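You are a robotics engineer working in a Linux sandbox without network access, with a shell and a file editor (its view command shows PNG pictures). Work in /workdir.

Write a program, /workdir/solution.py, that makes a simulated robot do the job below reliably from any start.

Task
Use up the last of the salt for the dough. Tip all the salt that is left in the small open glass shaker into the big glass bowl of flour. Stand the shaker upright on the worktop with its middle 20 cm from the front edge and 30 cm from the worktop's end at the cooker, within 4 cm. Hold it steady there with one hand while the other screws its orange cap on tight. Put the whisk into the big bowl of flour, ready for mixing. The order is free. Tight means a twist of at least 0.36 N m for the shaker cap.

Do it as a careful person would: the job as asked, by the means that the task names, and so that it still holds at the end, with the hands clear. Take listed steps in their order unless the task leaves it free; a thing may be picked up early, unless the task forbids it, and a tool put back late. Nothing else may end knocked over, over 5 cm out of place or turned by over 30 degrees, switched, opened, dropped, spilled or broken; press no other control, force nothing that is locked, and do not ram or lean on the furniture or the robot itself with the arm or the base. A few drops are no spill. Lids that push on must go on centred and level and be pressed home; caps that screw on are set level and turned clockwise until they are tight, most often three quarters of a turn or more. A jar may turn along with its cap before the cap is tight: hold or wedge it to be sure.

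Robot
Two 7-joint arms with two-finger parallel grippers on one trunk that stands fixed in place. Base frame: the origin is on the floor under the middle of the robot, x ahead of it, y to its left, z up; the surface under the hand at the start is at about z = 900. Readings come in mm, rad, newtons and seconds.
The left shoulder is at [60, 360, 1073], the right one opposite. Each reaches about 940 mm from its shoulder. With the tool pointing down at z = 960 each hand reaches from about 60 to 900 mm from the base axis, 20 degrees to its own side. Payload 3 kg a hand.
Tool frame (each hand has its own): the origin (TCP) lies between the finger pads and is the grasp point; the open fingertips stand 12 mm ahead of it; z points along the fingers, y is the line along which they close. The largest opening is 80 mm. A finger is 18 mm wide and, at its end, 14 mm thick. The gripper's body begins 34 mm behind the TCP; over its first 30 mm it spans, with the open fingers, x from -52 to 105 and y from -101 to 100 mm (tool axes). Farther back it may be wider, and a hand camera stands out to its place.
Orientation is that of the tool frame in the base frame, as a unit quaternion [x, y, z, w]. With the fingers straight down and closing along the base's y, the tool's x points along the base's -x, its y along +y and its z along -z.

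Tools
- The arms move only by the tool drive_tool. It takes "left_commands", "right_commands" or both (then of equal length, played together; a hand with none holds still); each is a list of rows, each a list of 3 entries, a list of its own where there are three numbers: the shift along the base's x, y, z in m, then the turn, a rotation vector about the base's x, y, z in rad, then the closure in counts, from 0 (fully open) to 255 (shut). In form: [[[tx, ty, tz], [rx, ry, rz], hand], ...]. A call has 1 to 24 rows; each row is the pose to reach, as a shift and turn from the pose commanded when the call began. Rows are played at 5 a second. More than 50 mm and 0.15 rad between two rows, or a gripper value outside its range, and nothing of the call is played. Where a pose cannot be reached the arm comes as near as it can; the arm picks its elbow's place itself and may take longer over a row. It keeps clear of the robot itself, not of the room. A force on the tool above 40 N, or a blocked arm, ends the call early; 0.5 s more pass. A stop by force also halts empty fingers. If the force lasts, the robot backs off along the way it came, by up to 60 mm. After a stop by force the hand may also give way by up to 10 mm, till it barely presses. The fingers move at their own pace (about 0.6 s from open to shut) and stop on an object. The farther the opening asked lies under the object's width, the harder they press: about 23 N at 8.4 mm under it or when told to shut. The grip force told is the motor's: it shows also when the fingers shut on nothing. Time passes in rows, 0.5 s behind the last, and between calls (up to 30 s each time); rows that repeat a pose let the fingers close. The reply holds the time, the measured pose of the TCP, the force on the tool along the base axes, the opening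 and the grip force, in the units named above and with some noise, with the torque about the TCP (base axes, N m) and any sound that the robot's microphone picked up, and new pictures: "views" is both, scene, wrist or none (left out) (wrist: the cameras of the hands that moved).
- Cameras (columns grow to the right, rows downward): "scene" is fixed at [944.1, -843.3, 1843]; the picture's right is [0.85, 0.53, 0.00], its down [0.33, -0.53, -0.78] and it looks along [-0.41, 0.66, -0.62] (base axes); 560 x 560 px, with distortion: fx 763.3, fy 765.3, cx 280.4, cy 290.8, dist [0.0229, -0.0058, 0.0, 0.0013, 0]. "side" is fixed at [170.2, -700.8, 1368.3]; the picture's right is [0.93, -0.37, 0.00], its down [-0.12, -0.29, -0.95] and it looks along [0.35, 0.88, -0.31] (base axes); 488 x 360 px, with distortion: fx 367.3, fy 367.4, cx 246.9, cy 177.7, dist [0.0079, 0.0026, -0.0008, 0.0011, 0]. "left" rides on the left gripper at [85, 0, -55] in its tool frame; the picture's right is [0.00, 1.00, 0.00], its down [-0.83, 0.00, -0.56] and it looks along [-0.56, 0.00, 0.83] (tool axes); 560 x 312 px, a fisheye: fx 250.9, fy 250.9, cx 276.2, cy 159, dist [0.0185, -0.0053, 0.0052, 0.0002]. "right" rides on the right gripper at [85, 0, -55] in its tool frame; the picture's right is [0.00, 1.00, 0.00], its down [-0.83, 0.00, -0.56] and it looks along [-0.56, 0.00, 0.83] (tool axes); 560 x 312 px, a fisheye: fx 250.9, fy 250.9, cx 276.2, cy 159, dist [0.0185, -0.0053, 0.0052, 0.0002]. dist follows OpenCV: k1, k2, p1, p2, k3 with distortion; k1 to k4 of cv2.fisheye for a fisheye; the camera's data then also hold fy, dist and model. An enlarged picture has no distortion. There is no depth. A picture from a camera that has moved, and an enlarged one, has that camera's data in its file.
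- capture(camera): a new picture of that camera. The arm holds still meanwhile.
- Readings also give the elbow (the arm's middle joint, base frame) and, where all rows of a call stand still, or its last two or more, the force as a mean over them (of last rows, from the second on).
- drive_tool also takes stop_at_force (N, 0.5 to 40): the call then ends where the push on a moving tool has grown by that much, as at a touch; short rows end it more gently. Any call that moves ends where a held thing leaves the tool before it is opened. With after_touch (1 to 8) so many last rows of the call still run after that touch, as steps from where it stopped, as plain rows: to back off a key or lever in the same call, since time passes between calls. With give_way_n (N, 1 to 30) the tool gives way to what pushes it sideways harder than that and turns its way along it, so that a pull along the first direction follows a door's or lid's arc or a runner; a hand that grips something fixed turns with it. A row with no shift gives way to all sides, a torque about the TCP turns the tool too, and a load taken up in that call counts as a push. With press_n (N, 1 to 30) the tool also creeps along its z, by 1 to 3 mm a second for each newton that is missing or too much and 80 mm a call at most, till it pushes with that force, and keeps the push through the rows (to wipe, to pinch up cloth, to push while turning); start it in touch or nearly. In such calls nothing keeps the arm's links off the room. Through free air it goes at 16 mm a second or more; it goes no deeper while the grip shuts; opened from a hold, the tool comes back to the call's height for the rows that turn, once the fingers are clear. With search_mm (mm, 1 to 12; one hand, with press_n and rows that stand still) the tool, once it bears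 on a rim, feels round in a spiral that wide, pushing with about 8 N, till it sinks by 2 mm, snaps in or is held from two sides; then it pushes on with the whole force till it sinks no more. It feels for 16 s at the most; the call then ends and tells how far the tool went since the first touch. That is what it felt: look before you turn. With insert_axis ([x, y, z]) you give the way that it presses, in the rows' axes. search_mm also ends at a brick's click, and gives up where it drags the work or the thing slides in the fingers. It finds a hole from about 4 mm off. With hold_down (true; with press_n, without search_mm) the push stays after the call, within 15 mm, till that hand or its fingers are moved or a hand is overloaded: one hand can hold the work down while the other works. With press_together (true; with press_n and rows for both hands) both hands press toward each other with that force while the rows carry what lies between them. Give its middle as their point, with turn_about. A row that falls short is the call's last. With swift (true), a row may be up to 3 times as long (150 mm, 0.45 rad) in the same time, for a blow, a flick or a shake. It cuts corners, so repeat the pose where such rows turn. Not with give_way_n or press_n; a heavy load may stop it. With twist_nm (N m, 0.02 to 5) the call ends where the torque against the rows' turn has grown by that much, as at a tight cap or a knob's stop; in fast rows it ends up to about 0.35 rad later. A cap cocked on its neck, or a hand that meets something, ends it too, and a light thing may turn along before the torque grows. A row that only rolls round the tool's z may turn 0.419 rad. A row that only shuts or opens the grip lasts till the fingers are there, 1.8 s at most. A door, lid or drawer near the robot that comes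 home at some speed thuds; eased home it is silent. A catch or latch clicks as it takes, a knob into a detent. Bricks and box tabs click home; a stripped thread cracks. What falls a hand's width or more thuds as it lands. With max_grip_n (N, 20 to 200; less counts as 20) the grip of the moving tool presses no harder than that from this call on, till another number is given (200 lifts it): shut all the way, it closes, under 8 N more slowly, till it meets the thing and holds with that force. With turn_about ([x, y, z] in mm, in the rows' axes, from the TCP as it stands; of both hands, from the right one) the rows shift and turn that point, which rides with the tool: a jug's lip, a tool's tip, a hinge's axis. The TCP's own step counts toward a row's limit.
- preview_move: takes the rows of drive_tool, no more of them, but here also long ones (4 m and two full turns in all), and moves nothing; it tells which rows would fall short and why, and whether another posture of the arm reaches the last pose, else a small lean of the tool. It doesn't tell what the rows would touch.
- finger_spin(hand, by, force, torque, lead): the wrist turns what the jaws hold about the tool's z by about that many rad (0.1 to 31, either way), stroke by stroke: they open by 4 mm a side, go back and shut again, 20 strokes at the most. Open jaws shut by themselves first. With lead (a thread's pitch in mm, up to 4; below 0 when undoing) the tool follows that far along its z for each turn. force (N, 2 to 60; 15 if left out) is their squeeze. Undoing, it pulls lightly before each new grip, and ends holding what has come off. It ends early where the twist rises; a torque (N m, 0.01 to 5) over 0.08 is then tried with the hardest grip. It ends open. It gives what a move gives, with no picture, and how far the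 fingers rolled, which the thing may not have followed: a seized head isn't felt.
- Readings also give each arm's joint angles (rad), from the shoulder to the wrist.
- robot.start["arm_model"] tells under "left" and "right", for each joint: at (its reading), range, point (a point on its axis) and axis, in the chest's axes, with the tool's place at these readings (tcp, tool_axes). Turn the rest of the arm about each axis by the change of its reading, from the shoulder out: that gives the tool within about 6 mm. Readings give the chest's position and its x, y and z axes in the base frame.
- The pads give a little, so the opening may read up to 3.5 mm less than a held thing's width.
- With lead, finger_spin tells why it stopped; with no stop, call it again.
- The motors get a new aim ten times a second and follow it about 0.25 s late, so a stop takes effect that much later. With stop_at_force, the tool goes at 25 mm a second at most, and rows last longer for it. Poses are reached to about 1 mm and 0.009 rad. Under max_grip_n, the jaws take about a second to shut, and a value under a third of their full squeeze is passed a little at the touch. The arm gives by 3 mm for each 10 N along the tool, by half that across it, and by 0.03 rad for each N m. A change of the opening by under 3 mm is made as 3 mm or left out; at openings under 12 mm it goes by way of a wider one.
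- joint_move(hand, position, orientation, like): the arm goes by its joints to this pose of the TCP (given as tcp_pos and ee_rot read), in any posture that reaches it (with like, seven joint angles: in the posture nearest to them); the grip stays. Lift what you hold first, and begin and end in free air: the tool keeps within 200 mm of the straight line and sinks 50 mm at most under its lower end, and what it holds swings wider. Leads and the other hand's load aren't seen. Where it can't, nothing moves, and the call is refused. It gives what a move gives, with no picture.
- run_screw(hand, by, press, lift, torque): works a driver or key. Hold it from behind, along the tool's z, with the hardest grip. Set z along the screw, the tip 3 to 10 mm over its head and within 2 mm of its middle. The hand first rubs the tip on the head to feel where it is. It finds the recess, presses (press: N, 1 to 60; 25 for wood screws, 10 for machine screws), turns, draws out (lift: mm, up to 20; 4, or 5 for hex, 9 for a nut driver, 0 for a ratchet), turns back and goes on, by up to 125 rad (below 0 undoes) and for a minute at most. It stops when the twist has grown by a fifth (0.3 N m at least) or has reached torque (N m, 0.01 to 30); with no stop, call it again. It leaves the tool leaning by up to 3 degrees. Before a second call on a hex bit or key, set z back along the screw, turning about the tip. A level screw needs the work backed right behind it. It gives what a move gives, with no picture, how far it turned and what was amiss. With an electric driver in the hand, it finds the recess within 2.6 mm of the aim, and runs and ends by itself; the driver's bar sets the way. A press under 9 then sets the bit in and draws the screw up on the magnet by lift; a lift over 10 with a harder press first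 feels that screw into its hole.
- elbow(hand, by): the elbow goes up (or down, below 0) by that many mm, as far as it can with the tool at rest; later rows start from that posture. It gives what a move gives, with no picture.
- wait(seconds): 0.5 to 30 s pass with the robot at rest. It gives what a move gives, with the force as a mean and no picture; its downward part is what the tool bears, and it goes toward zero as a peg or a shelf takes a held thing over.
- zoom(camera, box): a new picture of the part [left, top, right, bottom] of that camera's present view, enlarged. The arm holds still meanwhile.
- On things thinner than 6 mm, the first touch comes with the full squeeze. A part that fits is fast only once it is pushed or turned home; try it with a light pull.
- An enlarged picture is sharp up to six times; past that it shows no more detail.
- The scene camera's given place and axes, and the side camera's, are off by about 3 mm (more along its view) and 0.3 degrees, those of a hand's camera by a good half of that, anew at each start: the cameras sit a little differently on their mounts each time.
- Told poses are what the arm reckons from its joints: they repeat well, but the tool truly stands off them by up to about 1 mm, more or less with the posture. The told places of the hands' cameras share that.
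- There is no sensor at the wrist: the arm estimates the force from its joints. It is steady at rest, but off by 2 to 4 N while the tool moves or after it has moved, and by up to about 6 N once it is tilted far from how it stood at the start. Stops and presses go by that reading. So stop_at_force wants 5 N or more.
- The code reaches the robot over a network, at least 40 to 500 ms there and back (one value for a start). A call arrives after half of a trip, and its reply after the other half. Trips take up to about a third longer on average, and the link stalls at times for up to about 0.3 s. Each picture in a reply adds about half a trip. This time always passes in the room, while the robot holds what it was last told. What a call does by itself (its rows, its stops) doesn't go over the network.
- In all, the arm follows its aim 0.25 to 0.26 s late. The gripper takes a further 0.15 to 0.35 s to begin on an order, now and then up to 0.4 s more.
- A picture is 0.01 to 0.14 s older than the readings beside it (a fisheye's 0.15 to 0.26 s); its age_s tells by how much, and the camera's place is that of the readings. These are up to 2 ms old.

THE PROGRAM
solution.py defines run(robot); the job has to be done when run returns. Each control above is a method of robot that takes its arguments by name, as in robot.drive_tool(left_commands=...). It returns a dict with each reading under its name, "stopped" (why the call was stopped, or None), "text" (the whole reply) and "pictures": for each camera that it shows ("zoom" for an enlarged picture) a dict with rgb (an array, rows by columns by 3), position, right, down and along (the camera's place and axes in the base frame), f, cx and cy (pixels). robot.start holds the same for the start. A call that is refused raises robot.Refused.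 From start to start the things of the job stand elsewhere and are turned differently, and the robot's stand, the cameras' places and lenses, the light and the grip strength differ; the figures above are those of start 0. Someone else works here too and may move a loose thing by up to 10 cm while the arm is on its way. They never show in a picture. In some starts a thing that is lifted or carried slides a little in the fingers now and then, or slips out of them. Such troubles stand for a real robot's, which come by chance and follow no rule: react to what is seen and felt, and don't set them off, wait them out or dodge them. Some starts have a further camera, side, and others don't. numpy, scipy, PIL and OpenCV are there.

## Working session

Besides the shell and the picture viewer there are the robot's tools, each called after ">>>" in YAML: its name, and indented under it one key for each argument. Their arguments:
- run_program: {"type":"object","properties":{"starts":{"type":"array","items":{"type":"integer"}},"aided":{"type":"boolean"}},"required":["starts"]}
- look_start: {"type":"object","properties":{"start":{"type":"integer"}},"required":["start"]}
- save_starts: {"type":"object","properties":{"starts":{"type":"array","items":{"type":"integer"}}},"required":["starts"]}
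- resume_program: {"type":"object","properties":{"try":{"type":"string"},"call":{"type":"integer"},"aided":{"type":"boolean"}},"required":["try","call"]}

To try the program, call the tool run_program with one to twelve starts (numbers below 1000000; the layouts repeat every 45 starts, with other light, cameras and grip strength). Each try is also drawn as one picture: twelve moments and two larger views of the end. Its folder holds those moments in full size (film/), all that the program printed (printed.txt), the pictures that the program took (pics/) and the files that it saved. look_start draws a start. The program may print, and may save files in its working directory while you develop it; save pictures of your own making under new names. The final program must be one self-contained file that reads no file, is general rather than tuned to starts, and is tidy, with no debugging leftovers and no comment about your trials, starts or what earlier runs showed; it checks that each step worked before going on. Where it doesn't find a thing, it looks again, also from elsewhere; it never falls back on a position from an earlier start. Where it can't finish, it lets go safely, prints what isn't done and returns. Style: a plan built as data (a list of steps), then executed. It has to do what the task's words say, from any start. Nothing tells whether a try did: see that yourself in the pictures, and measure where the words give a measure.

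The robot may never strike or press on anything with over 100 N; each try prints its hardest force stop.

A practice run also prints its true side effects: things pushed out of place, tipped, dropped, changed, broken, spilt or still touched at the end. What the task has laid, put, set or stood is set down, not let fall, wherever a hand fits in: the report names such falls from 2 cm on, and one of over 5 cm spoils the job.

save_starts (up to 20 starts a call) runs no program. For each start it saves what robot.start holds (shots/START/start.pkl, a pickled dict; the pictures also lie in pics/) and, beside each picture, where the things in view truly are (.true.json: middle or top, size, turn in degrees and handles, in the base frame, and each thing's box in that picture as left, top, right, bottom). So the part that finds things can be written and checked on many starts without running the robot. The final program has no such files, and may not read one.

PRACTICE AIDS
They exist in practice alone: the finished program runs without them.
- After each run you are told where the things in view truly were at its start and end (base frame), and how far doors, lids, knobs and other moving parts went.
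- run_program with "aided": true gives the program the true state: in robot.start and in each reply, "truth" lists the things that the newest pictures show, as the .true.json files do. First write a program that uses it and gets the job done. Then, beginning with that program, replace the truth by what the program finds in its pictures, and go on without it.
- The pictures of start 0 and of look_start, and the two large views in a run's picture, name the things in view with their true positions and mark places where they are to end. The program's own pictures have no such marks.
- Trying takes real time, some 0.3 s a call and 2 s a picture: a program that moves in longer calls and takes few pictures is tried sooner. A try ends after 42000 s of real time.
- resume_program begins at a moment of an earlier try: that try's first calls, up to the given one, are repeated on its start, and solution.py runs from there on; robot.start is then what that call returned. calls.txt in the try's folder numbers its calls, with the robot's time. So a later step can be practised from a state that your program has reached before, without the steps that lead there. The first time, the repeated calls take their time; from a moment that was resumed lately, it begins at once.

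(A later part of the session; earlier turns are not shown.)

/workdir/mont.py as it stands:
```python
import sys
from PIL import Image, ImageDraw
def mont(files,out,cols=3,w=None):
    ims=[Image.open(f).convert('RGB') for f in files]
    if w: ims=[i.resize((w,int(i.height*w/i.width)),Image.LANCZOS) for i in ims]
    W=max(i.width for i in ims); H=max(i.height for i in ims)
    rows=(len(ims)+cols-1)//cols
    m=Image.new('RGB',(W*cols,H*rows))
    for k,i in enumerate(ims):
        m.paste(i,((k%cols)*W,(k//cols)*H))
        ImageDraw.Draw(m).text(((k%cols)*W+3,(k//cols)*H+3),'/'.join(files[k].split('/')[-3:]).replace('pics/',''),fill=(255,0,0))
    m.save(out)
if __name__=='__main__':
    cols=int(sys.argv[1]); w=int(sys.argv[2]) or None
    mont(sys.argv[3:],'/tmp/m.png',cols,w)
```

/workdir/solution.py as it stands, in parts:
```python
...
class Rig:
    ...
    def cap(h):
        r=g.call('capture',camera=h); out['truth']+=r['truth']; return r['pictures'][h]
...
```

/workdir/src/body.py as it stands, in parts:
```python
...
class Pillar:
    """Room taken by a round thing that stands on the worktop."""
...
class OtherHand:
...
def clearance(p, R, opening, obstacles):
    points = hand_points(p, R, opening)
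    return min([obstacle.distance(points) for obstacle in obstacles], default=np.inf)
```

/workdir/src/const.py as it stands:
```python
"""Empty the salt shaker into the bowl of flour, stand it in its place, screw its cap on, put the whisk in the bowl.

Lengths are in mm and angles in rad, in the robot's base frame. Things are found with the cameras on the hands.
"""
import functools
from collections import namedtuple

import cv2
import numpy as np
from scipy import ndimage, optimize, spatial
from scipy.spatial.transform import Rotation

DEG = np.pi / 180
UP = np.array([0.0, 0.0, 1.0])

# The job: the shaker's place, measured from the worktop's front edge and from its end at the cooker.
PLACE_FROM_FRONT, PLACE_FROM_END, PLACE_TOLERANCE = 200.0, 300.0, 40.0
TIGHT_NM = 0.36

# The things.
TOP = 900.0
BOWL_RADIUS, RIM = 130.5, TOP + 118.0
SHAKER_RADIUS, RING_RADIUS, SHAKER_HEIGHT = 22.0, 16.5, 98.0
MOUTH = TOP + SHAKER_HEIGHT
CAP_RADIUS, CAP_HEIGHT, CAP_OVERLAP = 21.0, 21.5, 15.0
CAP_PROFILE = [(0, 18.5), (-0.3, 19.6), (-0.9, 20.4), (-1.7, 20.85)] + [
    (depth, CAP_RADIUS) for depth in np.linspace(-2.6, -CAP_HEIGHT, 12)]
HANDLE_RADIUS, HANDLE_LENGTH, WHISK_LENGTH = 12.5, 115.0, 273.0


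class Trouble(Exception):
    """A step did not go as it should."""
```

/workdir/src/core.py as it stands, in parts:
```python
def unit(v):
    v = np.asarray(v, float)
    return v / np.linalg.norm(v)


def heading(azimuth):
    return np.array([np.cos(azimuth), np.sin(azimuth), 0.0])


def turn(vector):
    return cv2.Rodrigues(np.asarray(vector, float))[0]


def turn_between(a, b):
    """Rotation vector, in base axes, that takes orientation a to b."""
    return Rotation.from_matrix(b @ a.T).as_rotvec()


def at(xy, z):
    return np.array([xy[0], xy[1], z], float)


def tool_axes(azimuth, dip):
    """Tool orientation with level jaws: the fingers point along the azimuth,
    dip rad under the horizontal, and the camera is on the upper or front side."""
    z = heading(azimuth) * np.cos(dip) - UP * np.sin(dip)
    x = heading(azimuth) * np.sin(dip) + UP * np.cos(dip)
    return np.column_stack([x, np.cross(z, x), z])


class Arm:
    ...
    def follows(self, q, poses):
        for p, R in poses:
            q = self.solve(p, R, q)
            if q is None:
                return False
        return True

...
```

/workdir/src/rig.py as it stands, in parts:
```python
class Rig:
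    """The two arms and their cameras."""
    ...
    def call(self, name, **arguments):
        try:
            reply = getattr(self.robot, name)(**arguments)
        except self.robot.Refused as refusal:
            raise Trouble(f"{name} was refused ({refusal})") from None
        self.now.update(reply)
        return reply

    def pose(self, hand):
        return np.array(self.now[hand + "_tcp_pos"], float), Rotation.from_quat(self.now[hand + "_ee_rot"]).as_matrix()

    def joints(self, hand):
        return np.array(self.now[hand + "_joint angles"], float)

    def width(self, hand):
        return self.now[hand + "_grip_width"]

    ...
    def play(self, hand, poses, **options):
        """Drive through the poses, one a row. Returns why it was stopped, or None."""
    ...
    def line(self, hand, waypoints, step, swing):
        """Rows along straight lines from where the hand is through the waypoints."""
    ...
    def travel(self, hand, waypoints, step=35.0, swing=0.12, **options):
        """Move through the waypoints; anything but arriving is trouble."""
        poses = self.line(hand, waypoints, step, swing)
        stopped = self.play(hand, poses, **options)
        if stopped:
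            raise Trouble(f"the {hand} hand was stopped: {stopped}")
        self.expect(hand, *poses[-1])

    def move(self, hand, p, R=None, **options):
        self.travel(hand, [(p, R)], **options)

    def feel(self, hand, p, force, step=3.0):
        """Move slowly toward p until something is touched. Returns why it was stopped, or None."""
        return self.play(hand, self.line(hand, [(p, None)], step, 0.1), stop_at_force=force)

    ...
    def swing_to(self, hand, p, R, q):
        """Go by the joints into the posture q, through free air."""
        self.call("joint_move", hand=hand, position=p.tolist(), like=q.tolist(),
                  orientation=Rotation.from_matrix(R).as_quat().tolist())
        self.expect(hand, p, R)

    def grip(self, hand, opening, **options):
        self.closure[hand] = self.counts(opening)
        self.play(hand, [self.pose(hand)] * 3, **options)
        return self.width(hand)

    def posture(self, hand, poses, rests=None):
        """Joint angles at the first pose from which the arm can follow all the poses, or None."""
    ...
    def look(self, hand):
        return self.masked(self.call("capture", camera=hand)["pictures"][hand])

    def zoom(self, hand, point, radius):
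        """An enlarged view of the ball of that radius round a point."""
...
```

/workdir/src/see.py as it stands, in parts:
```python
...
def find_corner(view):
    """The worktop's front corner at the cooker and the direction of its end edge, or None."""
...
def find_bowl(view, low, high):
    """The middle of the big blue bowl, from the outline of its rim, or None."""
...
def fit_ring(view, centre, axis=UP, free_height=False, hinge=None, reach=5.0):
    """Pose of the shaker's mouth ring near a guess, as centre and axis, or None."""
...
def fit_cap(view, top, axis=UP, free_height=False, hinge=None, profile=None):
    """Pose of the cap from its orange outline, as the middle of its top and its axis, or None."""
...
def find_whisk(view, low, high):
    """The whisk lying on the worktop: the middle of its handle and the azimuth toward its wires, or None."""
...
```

View /tmp/m.png

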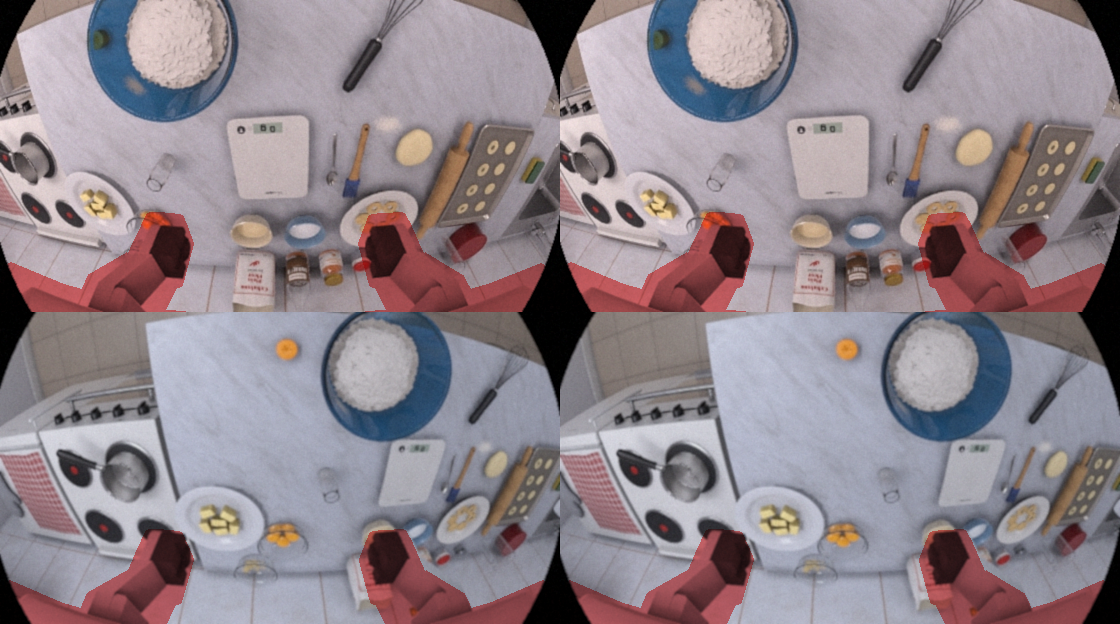

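```bash
cd /workdir && cat > src/job.py <<'EOF'


HOLDER, CAPPER = "right", "left"
LOOKING = tool_axes(np.pi, 75 * DEG)
PARKED = {"left": (480, 330, 1375), "right": (430, -400, 1350)}
VANTAGES = [("right", (498, -200, 1375)), ("left", (480, 330, 1375)), ("right", (620, -30, 1300)),
            ("right", (620, -290, 1300)), ("left", (560, 500, 1300)), ("left", (620, 170, 1300)),
            ("right", (420, -280, 1400)), ("left", (420, 480, 1350))]
TRANSIT = TOP + 310.0
SIDE_REST = [[0, 0.5, 0, 1.8, 2.0, 1.3, 0.8]]
SCREW_DIP, SCREW_OPENING = 65 * DEG, 54.0

Sighting = namedtuple("Sighting", "point azimuth", defaults=[0.0])
Grasp = namedtuple("Grasp", "hand p R q")


def apart(a, b):
    return np.linalg.norm(np.asarray(a)[:2] - np.asarray(b)[:2])


def entry(p, R):
    """The pose high over a place where an arm changes its posture."""
    return at(p - 200 * R[:, 2], TRANSIT), R


class Job:
    def __init__(self, robot):
        self.rig = Rig(robot)
        self.corner = self.place = self.bowl = self.shaker = self.cap = None
        self.put_back = {}
        self.cap_is_on = False

    # Getting about

    def rise(self, hand):
        p, R = self.rig.pose(hand)
        if p[2] < TRANSIT - 10:
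            self.rig.travel(hand, [(at(p, max(p[2], RIM + 60)), R), entry(p, R)])

    def overlook(self, hand, point):
        rig, point = self.rig, np.array(point, float)
        p, R = rig.pose(hand)
        if np.linalg.norm(p - point) < 5:
            return
        self.rise(hand)
        if np.linalg.norm(turn_between(R, LOOKING)) < 0.4:
            rig.move(hand, point, LOOKING, step=48)
        else:
            rig.swing_to(hand, point, LOOKING, rig.posture(hand, [(point, LOOKING)]))

    def park(self, *hands):
        for hand in hands or PARKED:
            self.overlook(hand, PARKED[hand])

    def make_way(self, hand):
        self.park(*(other for other in PARKED if other != hand and other not in self.put_back))

    def enter(self, grasp):
        self.make_way(grasp.hand)
        self.rise(grasp.hand)
        self.rig.swing_to(grasp.hand, *entry(grasp.p, grasp.R), grasp.q)

    def obstacles(self, *but):
        things = {"bowl": (self.bowl, BOWL_RADIUS, RIM), "shaker": (self.shaker, SHAKER_RADIUS, MOUTH + 7)}
        return [Pillar(*thing) for name, thing in things.items() if name not in but and thing[0] is not None]

    def choose(self, what, hands, options, opening, obstacles, rests=None):
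        """The cheapest of the options (cost, p, R) that leaves the hand room and that an arm can reach."""
        rooms = [(clearance(p, R, opening, obstacles), cost, p, R) for cost, p, R in options]
        ranked = sorted(((cost + 20 / room, p, R) for room, cost, p, R in rooms if room > 4), key=lambda o: o[0])
        for _, p, R in ranked:
            for hand in hands:
                q = self.rig.posture(hand, [entry(p, R), (p + UP * 130, R), (p, R)], rests)
                if q is not None:
                    return Grasp(hand, p, R, q)
        raise Trouble(f"no hand can get at the {what}")

    def carry_pose(self, hand, options, opening, obstacles):
        """The cheapest of the options (cost, p, R) that the arm can go to from its present posture."""
        rooms = [(clearance(p, R, opening, obstacles), cost, p, R) for cost, p, R in options]
        ranked = sorted(((cost + 20 / room, p, R) for room, cost, p, R in rooms if room > 3), key=lambda o: o[0])
        for _, p, R in ranked:
            if self.rig.arms[hand].follows(self.rig.joints(hand), [(p + UP * 60, R), (p, R)]):
                return p, R
        raise Trouble(f"the {hand} hand cannot bring its load to its place")

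    # Looking

    def search(self, what, sight, near):
        """Look for a thing from one vantage after another, beginning nearest to where it may be."""
        for hand, point in sorted(VANTAGES, key=lambda v: apart(v[1], near)):
            self.make_way(hand)
            self.overlook(hand, point)
            found = sight(hand, None)
            if found is not None:
                return found
        raise Trouble(f"the {what} was not found")

    def region(self, expected, reach=130):
        if expected is None:
            return self.corner - 20, self.corner + [640, 1400, 0]
        return expected.point - reach, expected.point + reach

    def sight_corner(self, hand, _):
        return find_corner(self.rig.look(hand))

    def sight_bowl(self, hand, _=None):
        found = find_bowl(self.rig.look(hand), self.corner, self.corner + [500, 1000, 0])
        if found is not None:
            self.bowl = found
        return found

    def sight_round(self, hand, expected, candidates, fit):
        """Enlarge each likely place, the expected one first, until the thing's outline fits there."""
        def guesses():
            if expected is not None:
                yield expected.point
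            yield from candidates(self.rig.look(hand), *self.region(expected))

        for guess in guesses():
            if apart(guess, self.bowl) > BOWL_RADIUS:
                view = self.rig.zoom(hand, guess, 50)
                for better in candidates(view, guess - 55, guess + 55)[:2]:
                    found = fit(view, better)
                    if found is not None:
                        return Sighting(found[0])
        return None

    def sight_shaker(self, hand, expected):
        found = self.sight_round(hand, expected, ring_candidates, fit_ring)
        if found is not None:
            self.shaker = found.point
        return found

    def sight_cap(self, hand, expected, top=TOP + CAP_HEIGHT):
        return self.sight_round(hand, expected, functools.partial(cap_candidates, top=top), fit_cap)

    def sight_whisk(self, hand, expected):
        found = find_whisk(self.rig.look(hand), *self.region(expected))
        if found is None:
            return None
        middle, azimuth = found
        return Sighting(middle + 10 * heading(azimuth), azimuth)

    # Taking and putting

    def pick(self, what, sight, near, plan, opening, width, heights):
        """Find a thing and close a hand on it from above, looking again on the way down in case it has moved."""
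        rig, seen = self.rig, None
        for _ in range(4):
            seen = seen or self.search(what, sight, near)
            hand, p, R, _ = grasp = plan(seen)
            self.enter(grasp)
            rig.grip(hand, 80)
            for height in heights:
                rig.move(hand, p + UP * height, R)
                before, seen = seen, sight(hand, seen)
                if seen is None:
                    break
                swing = (seen.azimuth - before.azimuth + np.pi) % (2 * np.pi) - np.pi
                if apart(seen.point, before.point) > 15 or abs(swing) > 0.2:
                    break
                p, R = p + seen.point - before.point, turn(UP * swing) @ R
            else:
                rig.grip(hand, opening)
                rig.move(hand, p, R, step=5, stop_at_force=7)
                self.close_on(hand, what, width)
                return hand
            near = before.point
        raise Trouble(f"the {what} does not stay where it is seen")

    def close_on(self, hand, what, width, force=200):
        if abs(self.rig.grip(hand, 0, max_grip_n=force) - width) > 5:
            raise Trouble(f"the fingers did not close on the {what}")
        self.put_back[hand] = self.rig.pose(hand)

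    def release(self, hand, opening=80):
        self.rig.grip(hand, opening)
        self.put_back.pop(hand, None)

    def set_down(self, hand, p):
        """Lower what the hand holds until it stands; p is where the hand is expected to be then."""
        self.rig.move(hand, p + UP * 12, step=15)
        self.rig.feel(hand, p - UP * 4, 5)

    def round_the_bowl(self, start, end):
        """Points on a way between two places that keeps a carried shaker and the fingers off the bowl."""
        least = min(BOWL_RADIUS + 65, apart(start, self.bowl), apart(end, self.bowl))
        middle = at(self.bowl, end[2])
        return [middle + unit(p - middle) * max(least, apart(p, middle)) for p in np.linspace(start, end, 7)[1:]]

    # The steps

    def survey(self):
        self.corner, azimuth = self.search("worktop's corner", self.sight_corner, (500, -300))
        self.place = self.corner + PLACE_FROM_FRONT * heading(azimuth) + PLACE_FROM_END * heading(azimuth + np.pi / 2)
        self.search("bowl", self.sight_bowl, PARKED["left"])

    def stand_point(self):
        """Where to stand the shaker: in its place, a little to the side away from the bowl if that is close."""
        shift = np.clip(BOWL_RADIUS + 110 - apart(self.place, self.bowl), 0, 15)
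        return self.place + unit(self.place - self.bowl) * shift

    def plan_shaker_pick(self, seen):
        options = []
        for dip in np.array([90, 70, 55]) * DEG:
            z = MOUTH - (28 - 18 * np.cos(dip)) / np.sin(dip)
            options += [(np.cos(dip) + 0.2 * np.cos(azimuth - 2.5), at(seen.point, z), tool_axes(azimuth, dip))
                        for azimuth in np.arange(-180, 180, 15) * DEG]
        return self.choose("shaker", ("right", "left"), options, 70, self.obstacles("shaker"))

    def bring_shaker(self):
        """Move the shaker to its place, where there is room to take it from the side."""
        rig = self.rig
        if self.cap_is_on or (self.shaker is not None and apart(self.shaker, self.stand_point()) < 12):
            return
        near = self.place if self.shaker is None else self.shaker
        hand = self.pick("shaker", self.sight_shaker, near, self.plan_shaker_pick, 70, 42.5, (130, 55))
        p, R = rig.pose(hand)
        target = at(self.stand_point(), p[2])
        options = [(abs(swing), target, turn(UP * swing) @ R) for swing in np.arange(-165, 166, 15) * DEG]
        _, end = self.carry_pose(hand, options, 70, self.obstacles("shaker"))
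        rig.move(hand, p + UP * 40, step=15)
        way = self.round_the_bowl(p + UP * 40, target + UP * 40)
        swing = turn_between(R, end)
        rig.travel(hand, [(q, turn(swing * (k + 1) / len(way)) @ R) for k, q in enumerate(way)], step=22, swing=0.1)
        self.set_down(hand, target)
        self.release(hand, 70)
        self.shaker = at(target, MOUTH)
        rig.move(hand, target + UP * 110)

    def hold_shaker(self, height=57.0, dip=4 * DEG):
        """Close the holding hand round the standing shaker from the side."""
        rig = self.rig
        options = [(abs(azimuth - 100) / 30, at(self.shaker, TOP + height), tool_axes(azimuth * DEG, dip))
                   for azimuth in range(60, 106, 5)]
        _, p, R, _ = grasp = self.choose("shaker", [HOLDER], options, 80, self.obstacles("shaker"), SIDE_REST)
        back = -75 * unit(at(R[:, 2], 0))
        self.enter(grasp)
        rig.grip(HOLDER, 80)
        rig.move(HOLDER, p + back + UP * 100, R)
        if not self.cap_is_on:
            if self.sight_shaker(HOLDER, Sighting(self.shaker)) is None:
                self.shaker = None
            if self.shaker is None or apart(self.shaker, p) > 15:
                raise Trouble("the shaker is no longer in its place")
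            p = at(self.shaker, p[2])
        rig.move(HOLDER, p + back + UP * 25, R)
        rig.travel(HOLDER, [(p + back, R), (p, R)], step=5, stop_at_force=9)
        self.close_on(HOLDER, "shaker", 42.5)

    def take_shaker(self):
        self.hold_shaker(63.0, 8 * DEG)

    def ring_in_hand(self, guess):
        """The middle and the axis of the shaker's mouth in the holding hand's frame."""
        p, R = self.rig.pose(HOLDER)
        view = self.rig.zoom(HOLDER, p + R @ guess[0], 40)
        found = fit_ring(view, p + R @ guess[0], R @ guess[1], True, R[:, 1])
        if found is None:
            raise Trouble("the shaker is not seen in the hand")
        return (found[0] - p) @ R, found[1] @ R

    def pour(self):
        rig = self.rig
        p, R = rig.pose(HOLDER)
        self.ring = self.ring_in_hand(((at(p, MOUTH) - p) @ R, UP @ R))
        rig.move(HOLDER, at(p, RIM + 122), step=20)
        for _ in range(3):
            bowl = self.bowl
            for azimuth in np.array([75, 60, 90, 45]) * DEG:
                R = tool_axes(azimuth, 4 * DEG)
                over = at(bowl - 32 * heading(azimuth + np.pi / 2), RIM + 122)
                tipping = [(over, turn(-R[:, 2] * roll * DEG) @ R) for roll in (0, 85, 170)]
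                if rig.arms[HOLDER].follows(rig.joints(HOLDER), tipping):
                    break
            else:
                raise Trouble("the hand cannot tip the shaker over the bowl")
            rig.move(HOLDER, over, R, step=25, swing=0.1)
            if self.sight_bowl(CAPPER) is not None and apart(self.bowl, bowl) < 20:
                break
        else:
            raise Trouble("the bowl is not seen under the shaker")
        rig.travel(HOLDER, tipping[1:], swing=0.08)
        rig.call("wait", seconds=1.5)
        rig.travel(HOLDER, tipping[1::-1], swing=0.14)

    def stand_shaker(self):
        rig = self.rig
        mouth, axis = self.ring_in_hand(self.ring)
        height = (mouth - self.ring[0]) @ axis
        _, R = self.put_back[HOLDER]
        R = turn(np.cross(R @ axis, R @ self.ring[1])) @ R
        target = at(self.stand_point(), self.put_back[HOLDER][0][2] - height)
        rig.move(HOLDER, at(target, rig.pose(HOLDER)[0][2]), R, step=25, swing=0.1)
        self.set_down(HOLDER, target)
        self.release(HOLDER)
        self.shaker = at(target, MOUTH)
        self.withdraw_holder()

    def withdraw_holder(self):
        p, R = self.rig.pose(HOLDER)
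        back = -75 * unit(at(R[:, 2], 0))
        self.rig.travel(HOLDER, [(p + UP * 2 + back, R), (p + back + UP * 100, R)], step=20)

    def check_empty(self):
        if self.sight_shaker(HOLDER, Sighting(self.shaker)) is None:
            self.shaker = None
            raise Trouble("the shaker is not standing where it was put")
        self.rig.zoom(HOLDER, at(self.shaker, TOP + 30), 45)

    def plan_cap_pick(self, seen):
        options = [(slant / 8 + abs(azimuth - 20) / 90, at(seen.point, TOP + 15 + slant / 15),
                    tool_axes(azimuth * DEG, (90 - slant) * DEG))
                   for slant in (25, 30, 35, 40) for azimuth in range(-60, 116, 5)]
        return self.choose("cap", [CAPPER], options, 58, self.obstacles())

    def cap_in_hand(self, guess, hinge):
        """The middle of the cap's top and its axis in the capping hand's frame."""
        p, R = self.rig.pose(CAPPER)
        view = self.rig.zoom(CAPPER, p, 38)
        found = fit_cap(view, p + R @ guess[0], R @ guess[1], True, R[:, 1] if hinge else None)
        if found is None:
            raise Trouble("the cap is not seen in the hand")
        return (found[0] - p) @ R, found[1] @ R

    def take_cap(self):
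        rig = self.rig
        if self.cap_is_on:
            return
        self.pick("cap", self.sight_cap, self.place, self.plan_cap_pick, 58, 41.5, (140, 45))
        p, R = rig.pose(CAPPER)
        self.cap = self.cap_in_hand(((at(p, TOP + CAP_HEIGHT) - p) @ R, UP @ R), False)
        rig.move(CAPPER, at(p, RIM + 70), step=20)

    def set_cap(self):
        rig = self.rig
        if self.cap_is_on:
            return
        p, R = rig.pose(CAPPER)
        seated = MOUTH - CAP_OVERLAP + CAP_HEIGHT - (R @ self.cap[0])[2]
        options = [(0, at(self.shaker, seated), turn(UP * swing) @ R) for swing in np.arange(-175, 30, 5) * DEG]
        _, R = self.carry_pose(CAPPER, options, SCREW_OPENING, self.screw_obstacles())
        peek = at(self.shaker - 48 * unit(at(R[:, 2], 0)), MOUTH + 45)
        rig.travel(CAPPER, [(at(peek, p[2]), R), (peek, R), (peek, R)], step=22, swing=0.1)
        top, axis = self.cap_in_hand(self.cap, True)
        ring = fit_ring(rig.zoom(CAPPER, self.shaker, 32), self.shaker)
        if ring is None:
            raise Trouble("the shaker's mouth is not seen from the capping hand")
        self.shaker = ring[0]
        p, R = rig.pose(CAPPER)
        on_rim = at(ring[0] - R @ (top - axis * CAP_HEIGHT), self.put_back[CAPPER][0][2] + SHAKER_HEIGHT)
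        rig.travel(CAPPER, [(at(on_rim, p[2]), R), (on_rim + UP * 5, R)], step=12)
        rig.move(CAPPER, on_rim + UP * 4, R)
        rig.feel(CAPPER, on_rim - UP * (CAP_OVERLAP + 0.5), 5, step=1.5)
        if rig.pose(CAPPER)[0][2] > on_rim[2] - CAP_OVERLAP + 4:
            rig.play(CAPPER, [rig.pose(CAPPER)] * 6, press_n=8, search_mm=4, insert_axis=[0, 0, -1])
        if rig.pose(CAPPER)[0][2] > on_rim[2] - CAP_OVERLAP + 4:
            raise Trouble("the cap did not go down over the neck")
        self.cap_is_on = True
        self.shaker = at(rig.pose(CAPPER)[0] + R @ (top - axis * CAP_HEIGHT), MOUTH)
        self.release(CAPPER, SCREW_OPENING)

    def screw_obstacles(self):
        return self.obstacles("shaker") + [OtherHand(*self.rig.pose(HOLDER), self.rig.width(HOLDER))]

    def stroke_range(self, p):
        """The widest span of azimuths through which the capping hand can turn on the cap."""
        arm, obstacles, q, runs = self.rig.arms[CAPPER], self.screw_obstacles(), self.rig.joints(CAPPER), [[]]
        for azimuth in np.arange(-10, -100, -3) * DEG:
            R = tool_axes(azimuth, SCREW_DIP)
            if clearance(p, R, SCREW_OPENING, obstacles) > 3.5 and arm.follows(q, [(p, R)]):
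                runs[-1].append(azimuth)
            else:
                runs.append([])
        run = max(runs, key=len)
        if len(run) < 6:
            raise Trouble("there is no room to turn the cap")
        return run[0], max(run[-1], run[0] - 48 * DEG)

    def screw_cap(self):
        rig = self.rig
        p = at(self.shaker, MOUTH + 2)
        first, last = self.stroke_range(p)
        snug = False
        for _ in range(int(4 * np.pi / (first - last))):
            rig.move(CAPPER, p, tool_axes(first, SCREW_DIP), step=10, swing=0.14)
            self.close_on(CAPPER, "cap", 41.5, force=25)
            end = tool_axes(first - 9 * DEG if snug else last, SCREW_DIP)
            rows = rig.line(CAPPER, [(p, end)], 10, 0.04 if snug else 0.08)
            stopped = rig.play(CAPPER, rows, **({} if snug else {"twist_nm": 0.55}))
            loaded = rig.twist(CAPPER) - rig.twist(HOLDER)
            self.release(CAPPER, SCREW_OPENING)
            twist = (loaded - rig.twist(CAPPER) + rig.twist(HOLDER)) / 2
            LOG('stroke', snug, stopped, round(twist, 2))
            if snug and twist > TIGHT_NM + 0.14:
                return
            snug = bool(stopped) or twist > 0.25
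        raise Trouble("the cap does not come tight")

    def leave_shaker(self):
        rig = self.rig
        rig.move(CAPPER, rig.pose(CAPPER)[0] + UP * 110, step=20)
        self.release(HOLDER)
        self.withdraw_holder()
        self.park(HOLDER)

    def check_cap(self):
        top = MOUTH + 4
        seen = self.sight_cap(CAPPER, Sighting(at(self.shaker, top)), top)
        if seen is None or apart(seen.point, self.place) > PLACE_TOLERANCE - 8:
            raise Trouble("the capped shaker is not seen in its place")

    def plan_whisk_pick(self, seen):
        options = [(cost, at(seen.point, TOP + 15), tool_axes(seen.azimuth + flip, 90 * DEG))
                   for cost, flip in ((0, np.pi), (2, 0))]
        self.whisk_azimuth = seen.azimuth
        return self.choose("whisk", ("left", "right"), options, 55, self.obstacles())

    def take_whisk(self):
        self.whisk_hand = self.pick("whisk", self.sight_whisk, self.bowl + [0, 350, 0], self.plan_whisk_pick,
                                    55, 23, (220, 90))

    def lay_whisk(self):
        rig, hand = self.rig, self.whisk_hand
        p, R = rig.pose(hand)
        lying = R[:, 0] * np.sign(R[:, 0] @ heading(self.whisk_azimuth))
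        tilted = turn(np.cross(UP, lying) * 28 * DEG) @ R
        options = []
        for azimuth in np.arange(-180, 180, 10) * DEG:
            swing = turn(UP * (azimuth - np.arctan2(lying[1], lying[0])))
            options.append((-np.cos(azimuth + 110 * DEG), at(self.bowl - 100 * heading(azimuth), RIM + 6), swing @ tilted))
        rig.move(hand, at(p, RIM + 70), step=20)
        end, tilted = self.carry_pose(hand, options, 45, self.obstacles("bowl"))
        way = unit(at(self.bowl - end, 0))
        level = turn(-np.cross(UP, way) * 28 * DEG) @ tilted
        rig.move(hand, at(end - 60 * way, RIM + 100), level, step=25, swing=0.1)
        self.sight_bowl(hand)
        end = at(self.bowl - 100 * way, end[2])
        rig.travel(hand, [(at(end, RIM + 100), level), (end + UP * 40, tilted)], step=15, swing=0.08)
        rig.feel(hand, end, 5)
        self.release(hand, 45)
        p, R = rig.pose(hand)
        rig.move(hand, p - 70 * R[:, 2], step=20)

    def check_whisk(self):
        self.park()
        self.rig.zoom("left", at(self.bowl, RIM), 200)

    def let_go(self):
        """Put back whatever is held, open the hands and take them away."""
        rig = self.rig
        for hand in (CAPPER, HOLDER):
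            if hand in self.put_back and rig.width(hand) > 10:
                p, R = self.put_back[hand]
                here = rig.pose(hand)[0]
                if np.linalg.norm(here - p) > 8:
                    high = max(here[2], RIM + 122)
                    rig.travel(hand, [(at(here, high), None), (at(here, high), R), (at(p, high), R)], step=22)
                    self.set_down(hand, p)
            self.release(hand, min(80, max(rig.width(hand) + 14, 55)))
            p, R = rig.pose(hand)
            if R[2, 2] > -0.5 and p[2] < RIM:
                self.withdraw_holder()
            self.park(hand)
            rig.grip(hand, 80)


Step = namedtuple("Step", "name needs actions")
PLAN = [
    Step("find the worktop's corner and the bowl", None, [Job.survey]),
    Step("tip the salt into the bowl", 0,
         [Job.bring_shaker, Job.take_shaker, Job.pour, Job.stand_shaker, Job.check_empty]),
    Step("stand the shaker in its place and screw its cap on", 1,
         [Job.bring_shaker, Job.take_cap, Job.hold_shaker, Job.set_cap, Job.screw_cap, Job.leave_shaker, Job.check_cap]),
    Step("put the whisk into the bowl", 0, [Job.take_whisk, Job.lay_whisk, Job.check_whisk]),
]


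def attempt(job, step, tries=3):
    for _ in range(tries):
        try:
            for action in step.actions:
                LOG('==', action.__name__)
                action(job)
            return True
        except Trouble as trouble:
            print(f"While trying to {step.name}: {trouble}.")
            try:
                job.let_go()
            except Trouble as worse:
                print(f"While letting go: {worse}.")
    return False


def run(robot):
    job, done = Job(robot), []
    for step in PLAN:
        done.append((step.needs is None or done[step.needs]) and attempt(job, step))
    for step, finished in zip(PLAN, done):
        print(f"{'Done' if finished else 'NOT done'}: {step.name}.")
EOF
cat > src/dev.py <<'EOF'


# ---- development logging
np.set_printoptions(precision=1, suppress=True, linewidth=220)
_TRUTH = {}
_N = [0]
def LOG(*a): print(*a, flush=True)
_call = Rig.call
def _logged(self, name, **k):
    r = _call(self, name, **k); _N[0] += 1
    h = k.get('hand') or ('left' if 'left_commands' in k else 'right' if 'right_commands' in k else None)
    o = f"  [{_N[0]}] t{r.get('time')} {name} {k.get('camera','')}"
    if h: o += f"{h} n{len(k.get(h+'_commands',[]))} {r[h+'_tcp_pos']} F{r[h+'_force']} w{r[h+'_grip_width']} " + ' '.join(f'{a}={b}' for a, b in k.items() if a in ('stop_at_force','twist_nm','press_n'))
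    if r.get('stopped'): o += f" STOP {r['stopped']}"
    snd = [l for l in r.get('text','').split('\n') if 'sound' in l.lower() or 'heard' in l.lower()]
    if snd: o += ' SOUND ' + str(snd)
    for t in r.get('truth') or []:
        if r.get('pictures') and t['name'] in ('salt shaker','shaker cap','whisk','glass mixing bowl'):
            v = (t['centre'], t.get('tilt'), t.get('yaw'))
            if _TRUTH.get(t['name']) != v: o += f"\n        TRUE {t['name']} {v}"
            _TRUTH[t['name']] = v
    print(o, flush=True)
    return r
Rig.call = _logged
def _wrap(cls, name):
    f = getattr(cls, name)
    def g(self, *a, **k):
        r = f(self, *a, **k); print('    ->', name, r, flush=True); return r
    setattr(cls, name, g)
for _n in ('sight_corner','sight_bowl','sight_shaker','sight_cap','sight_whisk','ring_in_hand','cap_in_hand','stroke_range'): _wrap(Job, _n)
def _ang(R): return np.degrees([np.arctan2(R[1,0],R[0,0]) if R[2,2]<-0.99 else np.arctan2(R[1,2],R[0,2]), np.arcsin(-R[2,2])])
_ch = Job.choose
def _choose(self, what, hands, options, opening, obstacles, rests=None):
    g = _ch(self, what, hands, options, opening, obstacles, rests); print('    -> choose', what, g.hand, g.p, _ang(g.R), g.q, 'room', round(clearance(g.p, g.R, opening, obstacles))if obstacles else ''); return g
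Job.choose = _choose
_cp = Job.carry_pose
def _carry(self, hand, options, opening, obstacles):
    p, R = _cp(self, hand, options, opening, obstacles); print('    -> carry', p, _ang(R), 'room', round(clearance(p, R, opening, obstacles))); return p, R
Job.carry_pose = _carry
EOF
cat > mk.sh <<'EOF'
#!/bin/bash
cd /workdir
cat src/const.py src/core.py src/view.py src/see.py src/body.py src/rig.py src/job.py > solution.py
[ "$1" = final ] || cat src/dev.py $1 >> solution.py
python3 -c "import solution" && wc -l solution.py
EOF
chmod +x mk.sh; ./mk.sh
```

```text
1149 solution.py
```

>>> run_program:
  starts: [1]
  aided: true

```text
start 1: the program ran to its end; ended at 292 s after 158 calls; force stops 0; side effects: none; picture: runs/013_start1/film.png
truly, at the start (base frame, mm): salt shaker middle [727.0, -159.0, 949.0], turned 73.0 degrees; glass mixing bowl middle [590.0, 70.0, 959.0], turned -90.0 degrees; worktop front top [525.0, 300.0, 900.0], turned -90.0 degrees; whisk middle [559.0, 451.0, 922.0], turned -40.0 degrees
truly, at the end (base frame, mm): salt shaker middle [600.0, -170.0, 949.0], turned 75.0 degrees; glass mixing bowl middle [590.0, 70.0, 959.0], turned -90.0 degrees; worktop front top [525.0, 300.0, 900.0], turned -90.0 degrees; whisk middle [591.0, 94.0, 991.0], turned -110.0 degrees
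truly, parts that move: kitchen scale tare button slides from 0 (shut) to 2 (open) mm: -0 at the start, -0 to -0 on the way, -0 at the end; top baking unit drawer slides from 0 (shut) to 475 (open) mm: 0 at the start, 0 to 0 on the way, 0 at the end; second baking unit drawer slides from 0 (shut) to 475 (open) mm: 0 at the start, 0 to 0 on the way, 0 at the end; cooker front left knob turns from 180 (shut) to 0 (open) degrees: 180 at the start, 180 to 180 on the way, 180 at the end; right baking cupboard door turns from 0 (shut) to 108 (open) degrees: 0 at the start, 0 to 0 on the way, 0 at the end
t n5 [510.1, 489.9, 1209.5] F[-1.1, 0.5, -0.7] w79.6 
  [136] t245.4 joint_move left n0 [559.9, 500.1, 1299.8] F[-0.6, -0.1, -0.6] w79.6 
  [137] tNone capture left
    -> sight_whisk None
  [138] t249.5 drive_tool left n5 [419.8, 479.5, 1350.1] F[-0.4, -0.6, -0.5] w79.6 
  [139] tNone capture left
    -> sight_whisk Sighting(point=array([510.5, 489.8, 914.5]), azimuth=np.float64(5.592856341582597))
    -> choose whisk left [510.5 489.8 915. ] [140.4  90. ] [-0.3 -0.3 -0.   2.  -0.   1.4 -1. ] room 212
  [140] t253.9 joint_move left n0 [510.3, 489.5, 1210.5] F[-0.4, 0.3, 0.6] w79.6 
  [141] t255.4 drive_tool left n3 [510.3, 489.7, 1210.3] F[-0.2, 0.5, 0.5] w79.6 
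  [142] t257.0 drive_tool left n4 [510.6, 490.0, 1134.3] F[0.2, 0.2, 0.6] w79.6 
  [143] tNone capture left
    -> sight_whisk Sighting(point=array([510.9, 488.9, 914.5]), azimuth=np.float64(5.578363196502806))
  [144] t259.5 drive_tool left n5 [511.0, 488.9, 1005.6] F[-0.4, 0.5, -0.5] w79.6 
  [145] tNone capture left
    -> sight_whisk Sighting(point=array([516.3, 485.4, 914.5]), azimuth=np.float64(5.5773754938165006))
  [146] t262.0 drive_tool left n3 [511.0, 488.9, 1006.0] F[-0.4, 0.4, -0.4] w54.8 
  [147] t266.8 drive_tool left n20 [515.7, 485.3, 914.4] F[-0.3, -0.8, 0.1] w54.8 stop_at_force=7
  [148] t269.0 drive_tool left n3 [516.0, 485.5, 914.4] F[-1.3, 0.7, 0.4] w24.4 
== lay_whisk
  [149] t271.8 drive_tool left n10 [515.7, 485.2, 1088.5] F[0.2, 0.3, -1.3] w24.4 
    -> carry [ 621.3  164.  1024. ] [70.3 61.9] room 240
  [150] t275.4 drive_tool left n14 [642.3, 220.2, 1117.2] F[-0.5, 0.8, -0.2] w24.4 
  [151] tNone capture left
        TRUE whisk ([623.0, 168.0, 1125.0], 5, -110.0)
    -> sight_bowl [586.7  75.5 900. ]
  [152] t279.0 drive_tool left n12 [620.7, 169.9, 1064.6] F[-0.2, 0.0, -0.3] w24.4 
  [153] t282.8 drive_tool left n15 [621.3, 169.8, 1023.8] F[-1.1, -0.2, -0.2] w24.4 stop_at_force=5
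  [154] t284.6 drive_tool left n3 [621.3, 169.7, 1023.9] F[-1.0, -0.2, 0.2] w45.2 
  [155] t286.4 drive_tool left n5 [610.1, 138.0, 1085.8] F[1.0, 0.7, -2.0] w45.2 
== check_whisk
  [156] t288.6 drive_tool left n7 [578.5, 48.9, 1209.4] F[-1.0, 0.2, 0.2] w45.2 
  [157] t291.5 joint_move left n0 [479.6, 330.2, 1375.5] F[-0.7, -0.7, -0.7] w45.2 
  [158] tNone zoom left
        TRUE whisk ([591.0, 94.0, 991.0], 21, -110.0)
Done: find the worktop's corner and the bowl.
Done: tip the salt into the bowl.
NOT done: stand the shaker in its place and screw its cap on.
Done: put the whisk into the bowl.
```

```bash
cd /workdir; grep -n -v -E '^\s+\[[0-9]+\] t' runs/013_start1/printed.txt | cut -c1-200 | head -90
```

```text
2:        TRUE salt shaker ([727.0, -159.0, 949.0], 0, 73.0)
3:        TRUE glass mixing bowl ([590.0, 70.0, 959.0], 0, -90.0)
4:        TRUE whisk ([559.0, 451.0, 922.0], 5, -40.0)
6:== survey
10:    -> sight_corner (array([ 397.1, -453.5,  900. ]), np.float64(-0.008726646259971648))
13:    -> sight_bowl [587.6  69.4 900. ]
14:== bring_shaker
18:    -> sight_shaker Sighting(point=array([ 727.2, -161.9,  998. ]), azimuth=0.0)
19:    -> choose shaker right [ 727.2 -161.9  970. ] [-45.  90.] [ 0.3  0.5  0.   1.  -0.   1.7 -2.1] room 86
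24:        TRUE shaker cap ([480.0, -150.0, 911.0], 0, -90.0)
25:    -> sight_shaker Sighting(point=array([ 728. , -158.7,  998. ]), azimuth=0.0)
28:    -> sight_shaker Sighting(point=array([ 728.9, -159.2,  998. ]), azimuth=0.0)
32:    -> carry [ 600.5 -170.2  969.7] [-45.   89.7] room 36
39:== take_shaker
40:    -> choose shaker right [ 600.5 -170.2  963. ] [100.   8.] [-0.2  0.4 -0.2  1.6  1.3  2.1  1.1] room 95
46:        TRUE salt shaker ([599.0, -169.0, 949.0], 0, 73.0)
47:    -> sight_shaker Sighting(point=array([ 599.2, -171.7,  998. ]), azimuth=0.0)
51:== pour
53:    -> ring_in_hand (array([31.1, -0.2, -0.8]), array([ 1. , -0. , -0.2]))
57:        TRUE salt shaker ([619.0, 65.0, 1126.0], 4, 48.0)
58:    -> sight_bowl [587.1  70.1 900. ]
63:== stand_shaker
65:        TRUE salt shaker ([619.0, 65.0, 1127.0], 4, 48.0)
66:    -> ring_in_hand (array([31.3, -0.4, -0.6]), array([ 1. , -0. , -0.2]))
72:== check_empty
74:        TRUE salt shaker ([600.0, -170.0, 949.0], 0, 75.0)
75:    -> sight_shaker Sighting(point=array([ 600. , -172.5,  998. ]), azimuth=0.0)
77:== bring_shaker
78:== take_cap
83:    -> sight_cap Sighting(point=array([ 481.6, -152.7,  921.5]), azimuth=0.0)
84:    -> choose cap left [ 481.6 -152.7  916.7] [20. 65.] [ 1.1  0.2  0.   1.5 -0.4  1.4 -1.6] room 38
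90:    -> sight_cap Sighting(point=array([ 477. , -148.1,  921.5]), azimuth=0.0)
93:    -> sight_cap Sighting(point=array([ 477.9, -148.4,  921.5]), azimuth=0.0)
98:        TRUE shaker cap ([479.0, -148.0, 911.0], 0, -90.0)
99:While trying to stand the shaker in its place and screw its cap on: the cap is not seen in the hand.
106:== bring_shaker
107:== take_cap
111:    -> sight_cap Sighting(point=array([ 481. , -151.2,  921.5]), azimuth=0.0)
112:    -> choose cap left [ 481.  -151.2  916.7] [20. 65.] [ 1.1  0.2  0.   1.5 -0.4  1.4 -1.6] room 40
118:    -> sight_cap Sighting(point=array([ 477.1, -146.4,  921.5]), azimuth=0.0)
121:    -> sight_cap Sighting(point=array([ 477. , -146.4,  921.5]), azimuth=0.0)
126:        TRUE shaker cap ([479.0, -147.0, 911.0], 0, -90.0)
127:While trying to stand the shaker in its place and screw its cap on: the cap is not seen in the hand.
134:== bring_shaker
135:== take_cap
139:    -> sight_cap Sighting(point=array([ 480.5, -149.4,  921.5]), azimuth=0.0)
140:    -> choose cap left [ 480.5 -149.4  916.7] [20. 65.] [ 1.1  0.2  0.   1.5 -0.4  1.4 -1.6] room 41
146:    -> sight_cap Sighting(point=array([ 476.4, -144.9,  921.5]), azimuth=0.0)
149:    -> sight_cap Sighting(point=array([ 476.6, -144.9,  921.5]), azimuth=0.0)
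154:        TRUE shaker cap ([478.0, -145.0, 911.0], 0, -90.0)
155:While trying to stand the shaker in its place and screw its cap on: the cap is not seen in the hand.
162:== take_whisk
165:    -> sight_whisk Sighting(point=array([509.1, 490.5, 914.5]), azimuth=np.float64(5.579598764687406))
166:    -> choose whisk left [509.1 490.5 915. ] [139.7  90. ] [-0.3 -0.3 -0.   2.  -0.   1.4 -1. ] room 214
171:    -> sight_whisk Sighting(point=array([510.6, 488.8, 914.5]), azimuth=np.float64(5.57688378040711))
174:    -> sight_whisk None
178:    -> sight_whisk Sighting(point=array([509. , 490.3, 914.5]), azimuth=np.float64(5.57669638296979))
179:    -> choose whisk left [509.  490.3 915. ] [139.5  90. ] [-0.3 -0.3 -0.   2.  -0.   1.4 -1. ] room 214
184:    -> sight_whisk None
188:    -> sight_whisk None
191:    -> sight_whisk Sighting(point=array([510.5, 489.1, 914.5]), azimuth=np.float64(5.592429105233689))
192:    -> choose whisk left [510.5 489.1 915. ] [140.4  90. ] [-0.3 -0.3 -0.   2.  -0.   1.4 -1. ] room 211
197:    -> sight_whisk None
201:    -> sight_whisk None
204:    -> sight_whisk Sighting(point=array([510.5, 489.8, 914.5]), azimuth=np.float64(5.592856341582597))
205:    -> choose whisk left [510.5 489.8 915. ] [140.4  90. ] [-0.3 -0.3 -0.   2.  -0.   1.4 -1. ] room 212
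210:    -> sight_whisk Sighting(point=array([510.9, 488.9, 914.5]), azimuth=np.float64(5.578363196502806))
213:    -> sight_whisk Sighting(point=array([516.3, 485.4, 914.5]), azimuth=np.float64(5.5773754938165006))
217:== lay_whisk
219:    -> carry [ 621.3  164.  1024. ] [70.3 61.9] room 240
222:        TRUE whisk ([623.0, 168.0, 1125.0], 5, -110.0)
223:    -> sight_bowl [586.7  75.5 900. ]
228:== check_whisk
232:        TRUE whisk ([591.0, 94.0, 991.0], 21, -110.0)
233:Done: find the worktop's corner and the bowl.
234:Done: tip the salt into the bowl.
235:NOT done: stand the shaker in its place and screw its cap on.
236:Done: put the whisk into the bowl.
```

View /workdir/runs/013_start1/film.png

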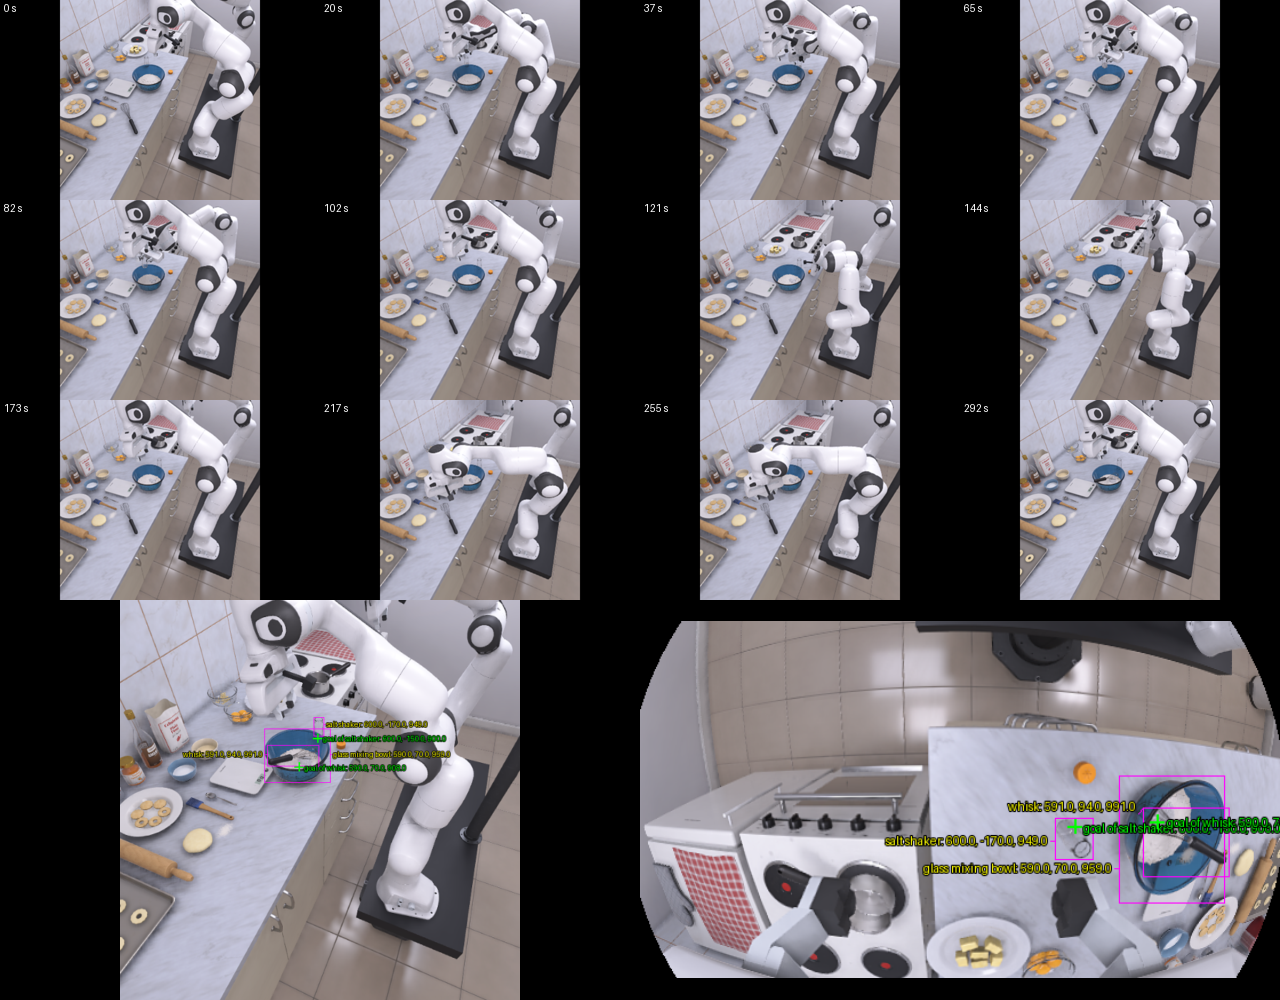

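```bash
cd /workdir && ls runs/013_start1/pics | grep png | tr '\n' ' '; grep -n -E 'zoom|capture' runs/013_start1/calls.txt | cut -c1-70 | head -50; sed -n 94,98p runs/013_start1/printed.txt; sed -n 172,174p runs/013_start1/printed.txt
```

```text
000_left.png 000_right.png 000_scene.png 000_side.png 001_left.png 002_right.png 005_right.png 008_left.png 010_right.png 011_zoom.png 016_zoom.png 019_zoom.png 037_zoom.png 043_zoom.png 047_left.png 055_zoom.png 063_zoom.png 064_zoom.png 068_right.png 069_zoom.png 075_zoom.png 077_zoom.png 083_zoom.png 092_right.png 094_zoom.png 100_zoom.png 102_zoom.png 107_zoom.png 116_right.png 117_zoom.png 123_zoom.png 125_zoom.png 130_zoom.png 139_left.png 144_left.png 146_left.png 150_left.png 154_left.png 158_left.png 160_left.png 164_left.png 168_left.png 170_left.png 175_left.png 177_left.png 184_left.png 192_zoom.png 1:1 0.1 s capture
2:2 0.6 s capture
5:5 4.1 s capture
7:7 6.4 s capture
9:9 9.1 s capture
10:10 10.3 s zoom
14:14 18.2 s zoom
16:16 20.3 s zoom
30:30 49.9 s zoom
34:34 59.0 s zoom
37:37 65.1 s capture
42:42 82.5 s zoom
48:48 95.9 s zoom
49:49 96.3 s zoom
52:52 101.8 s capture
53:53 102.5 s zoom
58:58 112.0 s zoom
60:60 114.0 s zoom
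64:64 121.5 s zoom
72:72 136.6 s capture
73:73 137.1 s zoom
78:78 146.3 s zoom
80:80 148.4 s zoom
84:84 155.2 s zoom
92:92 170.4 s capture
93:93 170.9 s zoom
98:98 180.2 s zoom
100:100 182.2 s zoom
104:104 189.3 s zoom
112:112 204.5 s capture
116:116 212.0 s capture
118:118 214.4 s capture
121:121 219.7 s capture
125:125 227.2 s capture
128:128 231.7 s capture
130:130 234.1 s capture
134:134 241.3 s capture
137:137 245.7 s capture
139:139 250.0 s capture
143:143 257.3 s capture
145:145 259.8 s capture
151:151 275.6 s capture
158:158 291.7 s zoom
  [61] t115.9 drive_tool left n3 [476.7, -148.0, 962.1] F[-0.9, -0.1, -0.6] w58.0 
  [62] t118.9 drive_tool left n11 [477.3, -148.7, 915.9] F[-1.1, 1.5, 1.0] w58.0 stop_at_force=7
  [63] t121.2 drive_tool left n3 [477.3, -148.7, 915.9] F[-1.1, 1.5, 1.1] w41.6 
  [64] tNone zoom left
        TRUE shaker cap ([479.0, -148.0, 911.0], 0, -90.0)
  [117] t214.1 drive_tool left n5 [510.1, 489.3, 1005.8] F[-1.2, 0.0, 0.9] w79.6 
  [118] tNone capture left
    -> sight_whisk None
```

```bash
cd /workdir && P=runs/013_start1/pics; python3 mont.py 4 400 $P/083_zoom.png $P/077_zoom.png $P/146_left.png $P/144_left.png $P/037_zoom.png $P/064_zoom.png $P/043_zoom.png $P/192_zoom.png
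```

```text
(no output)
```

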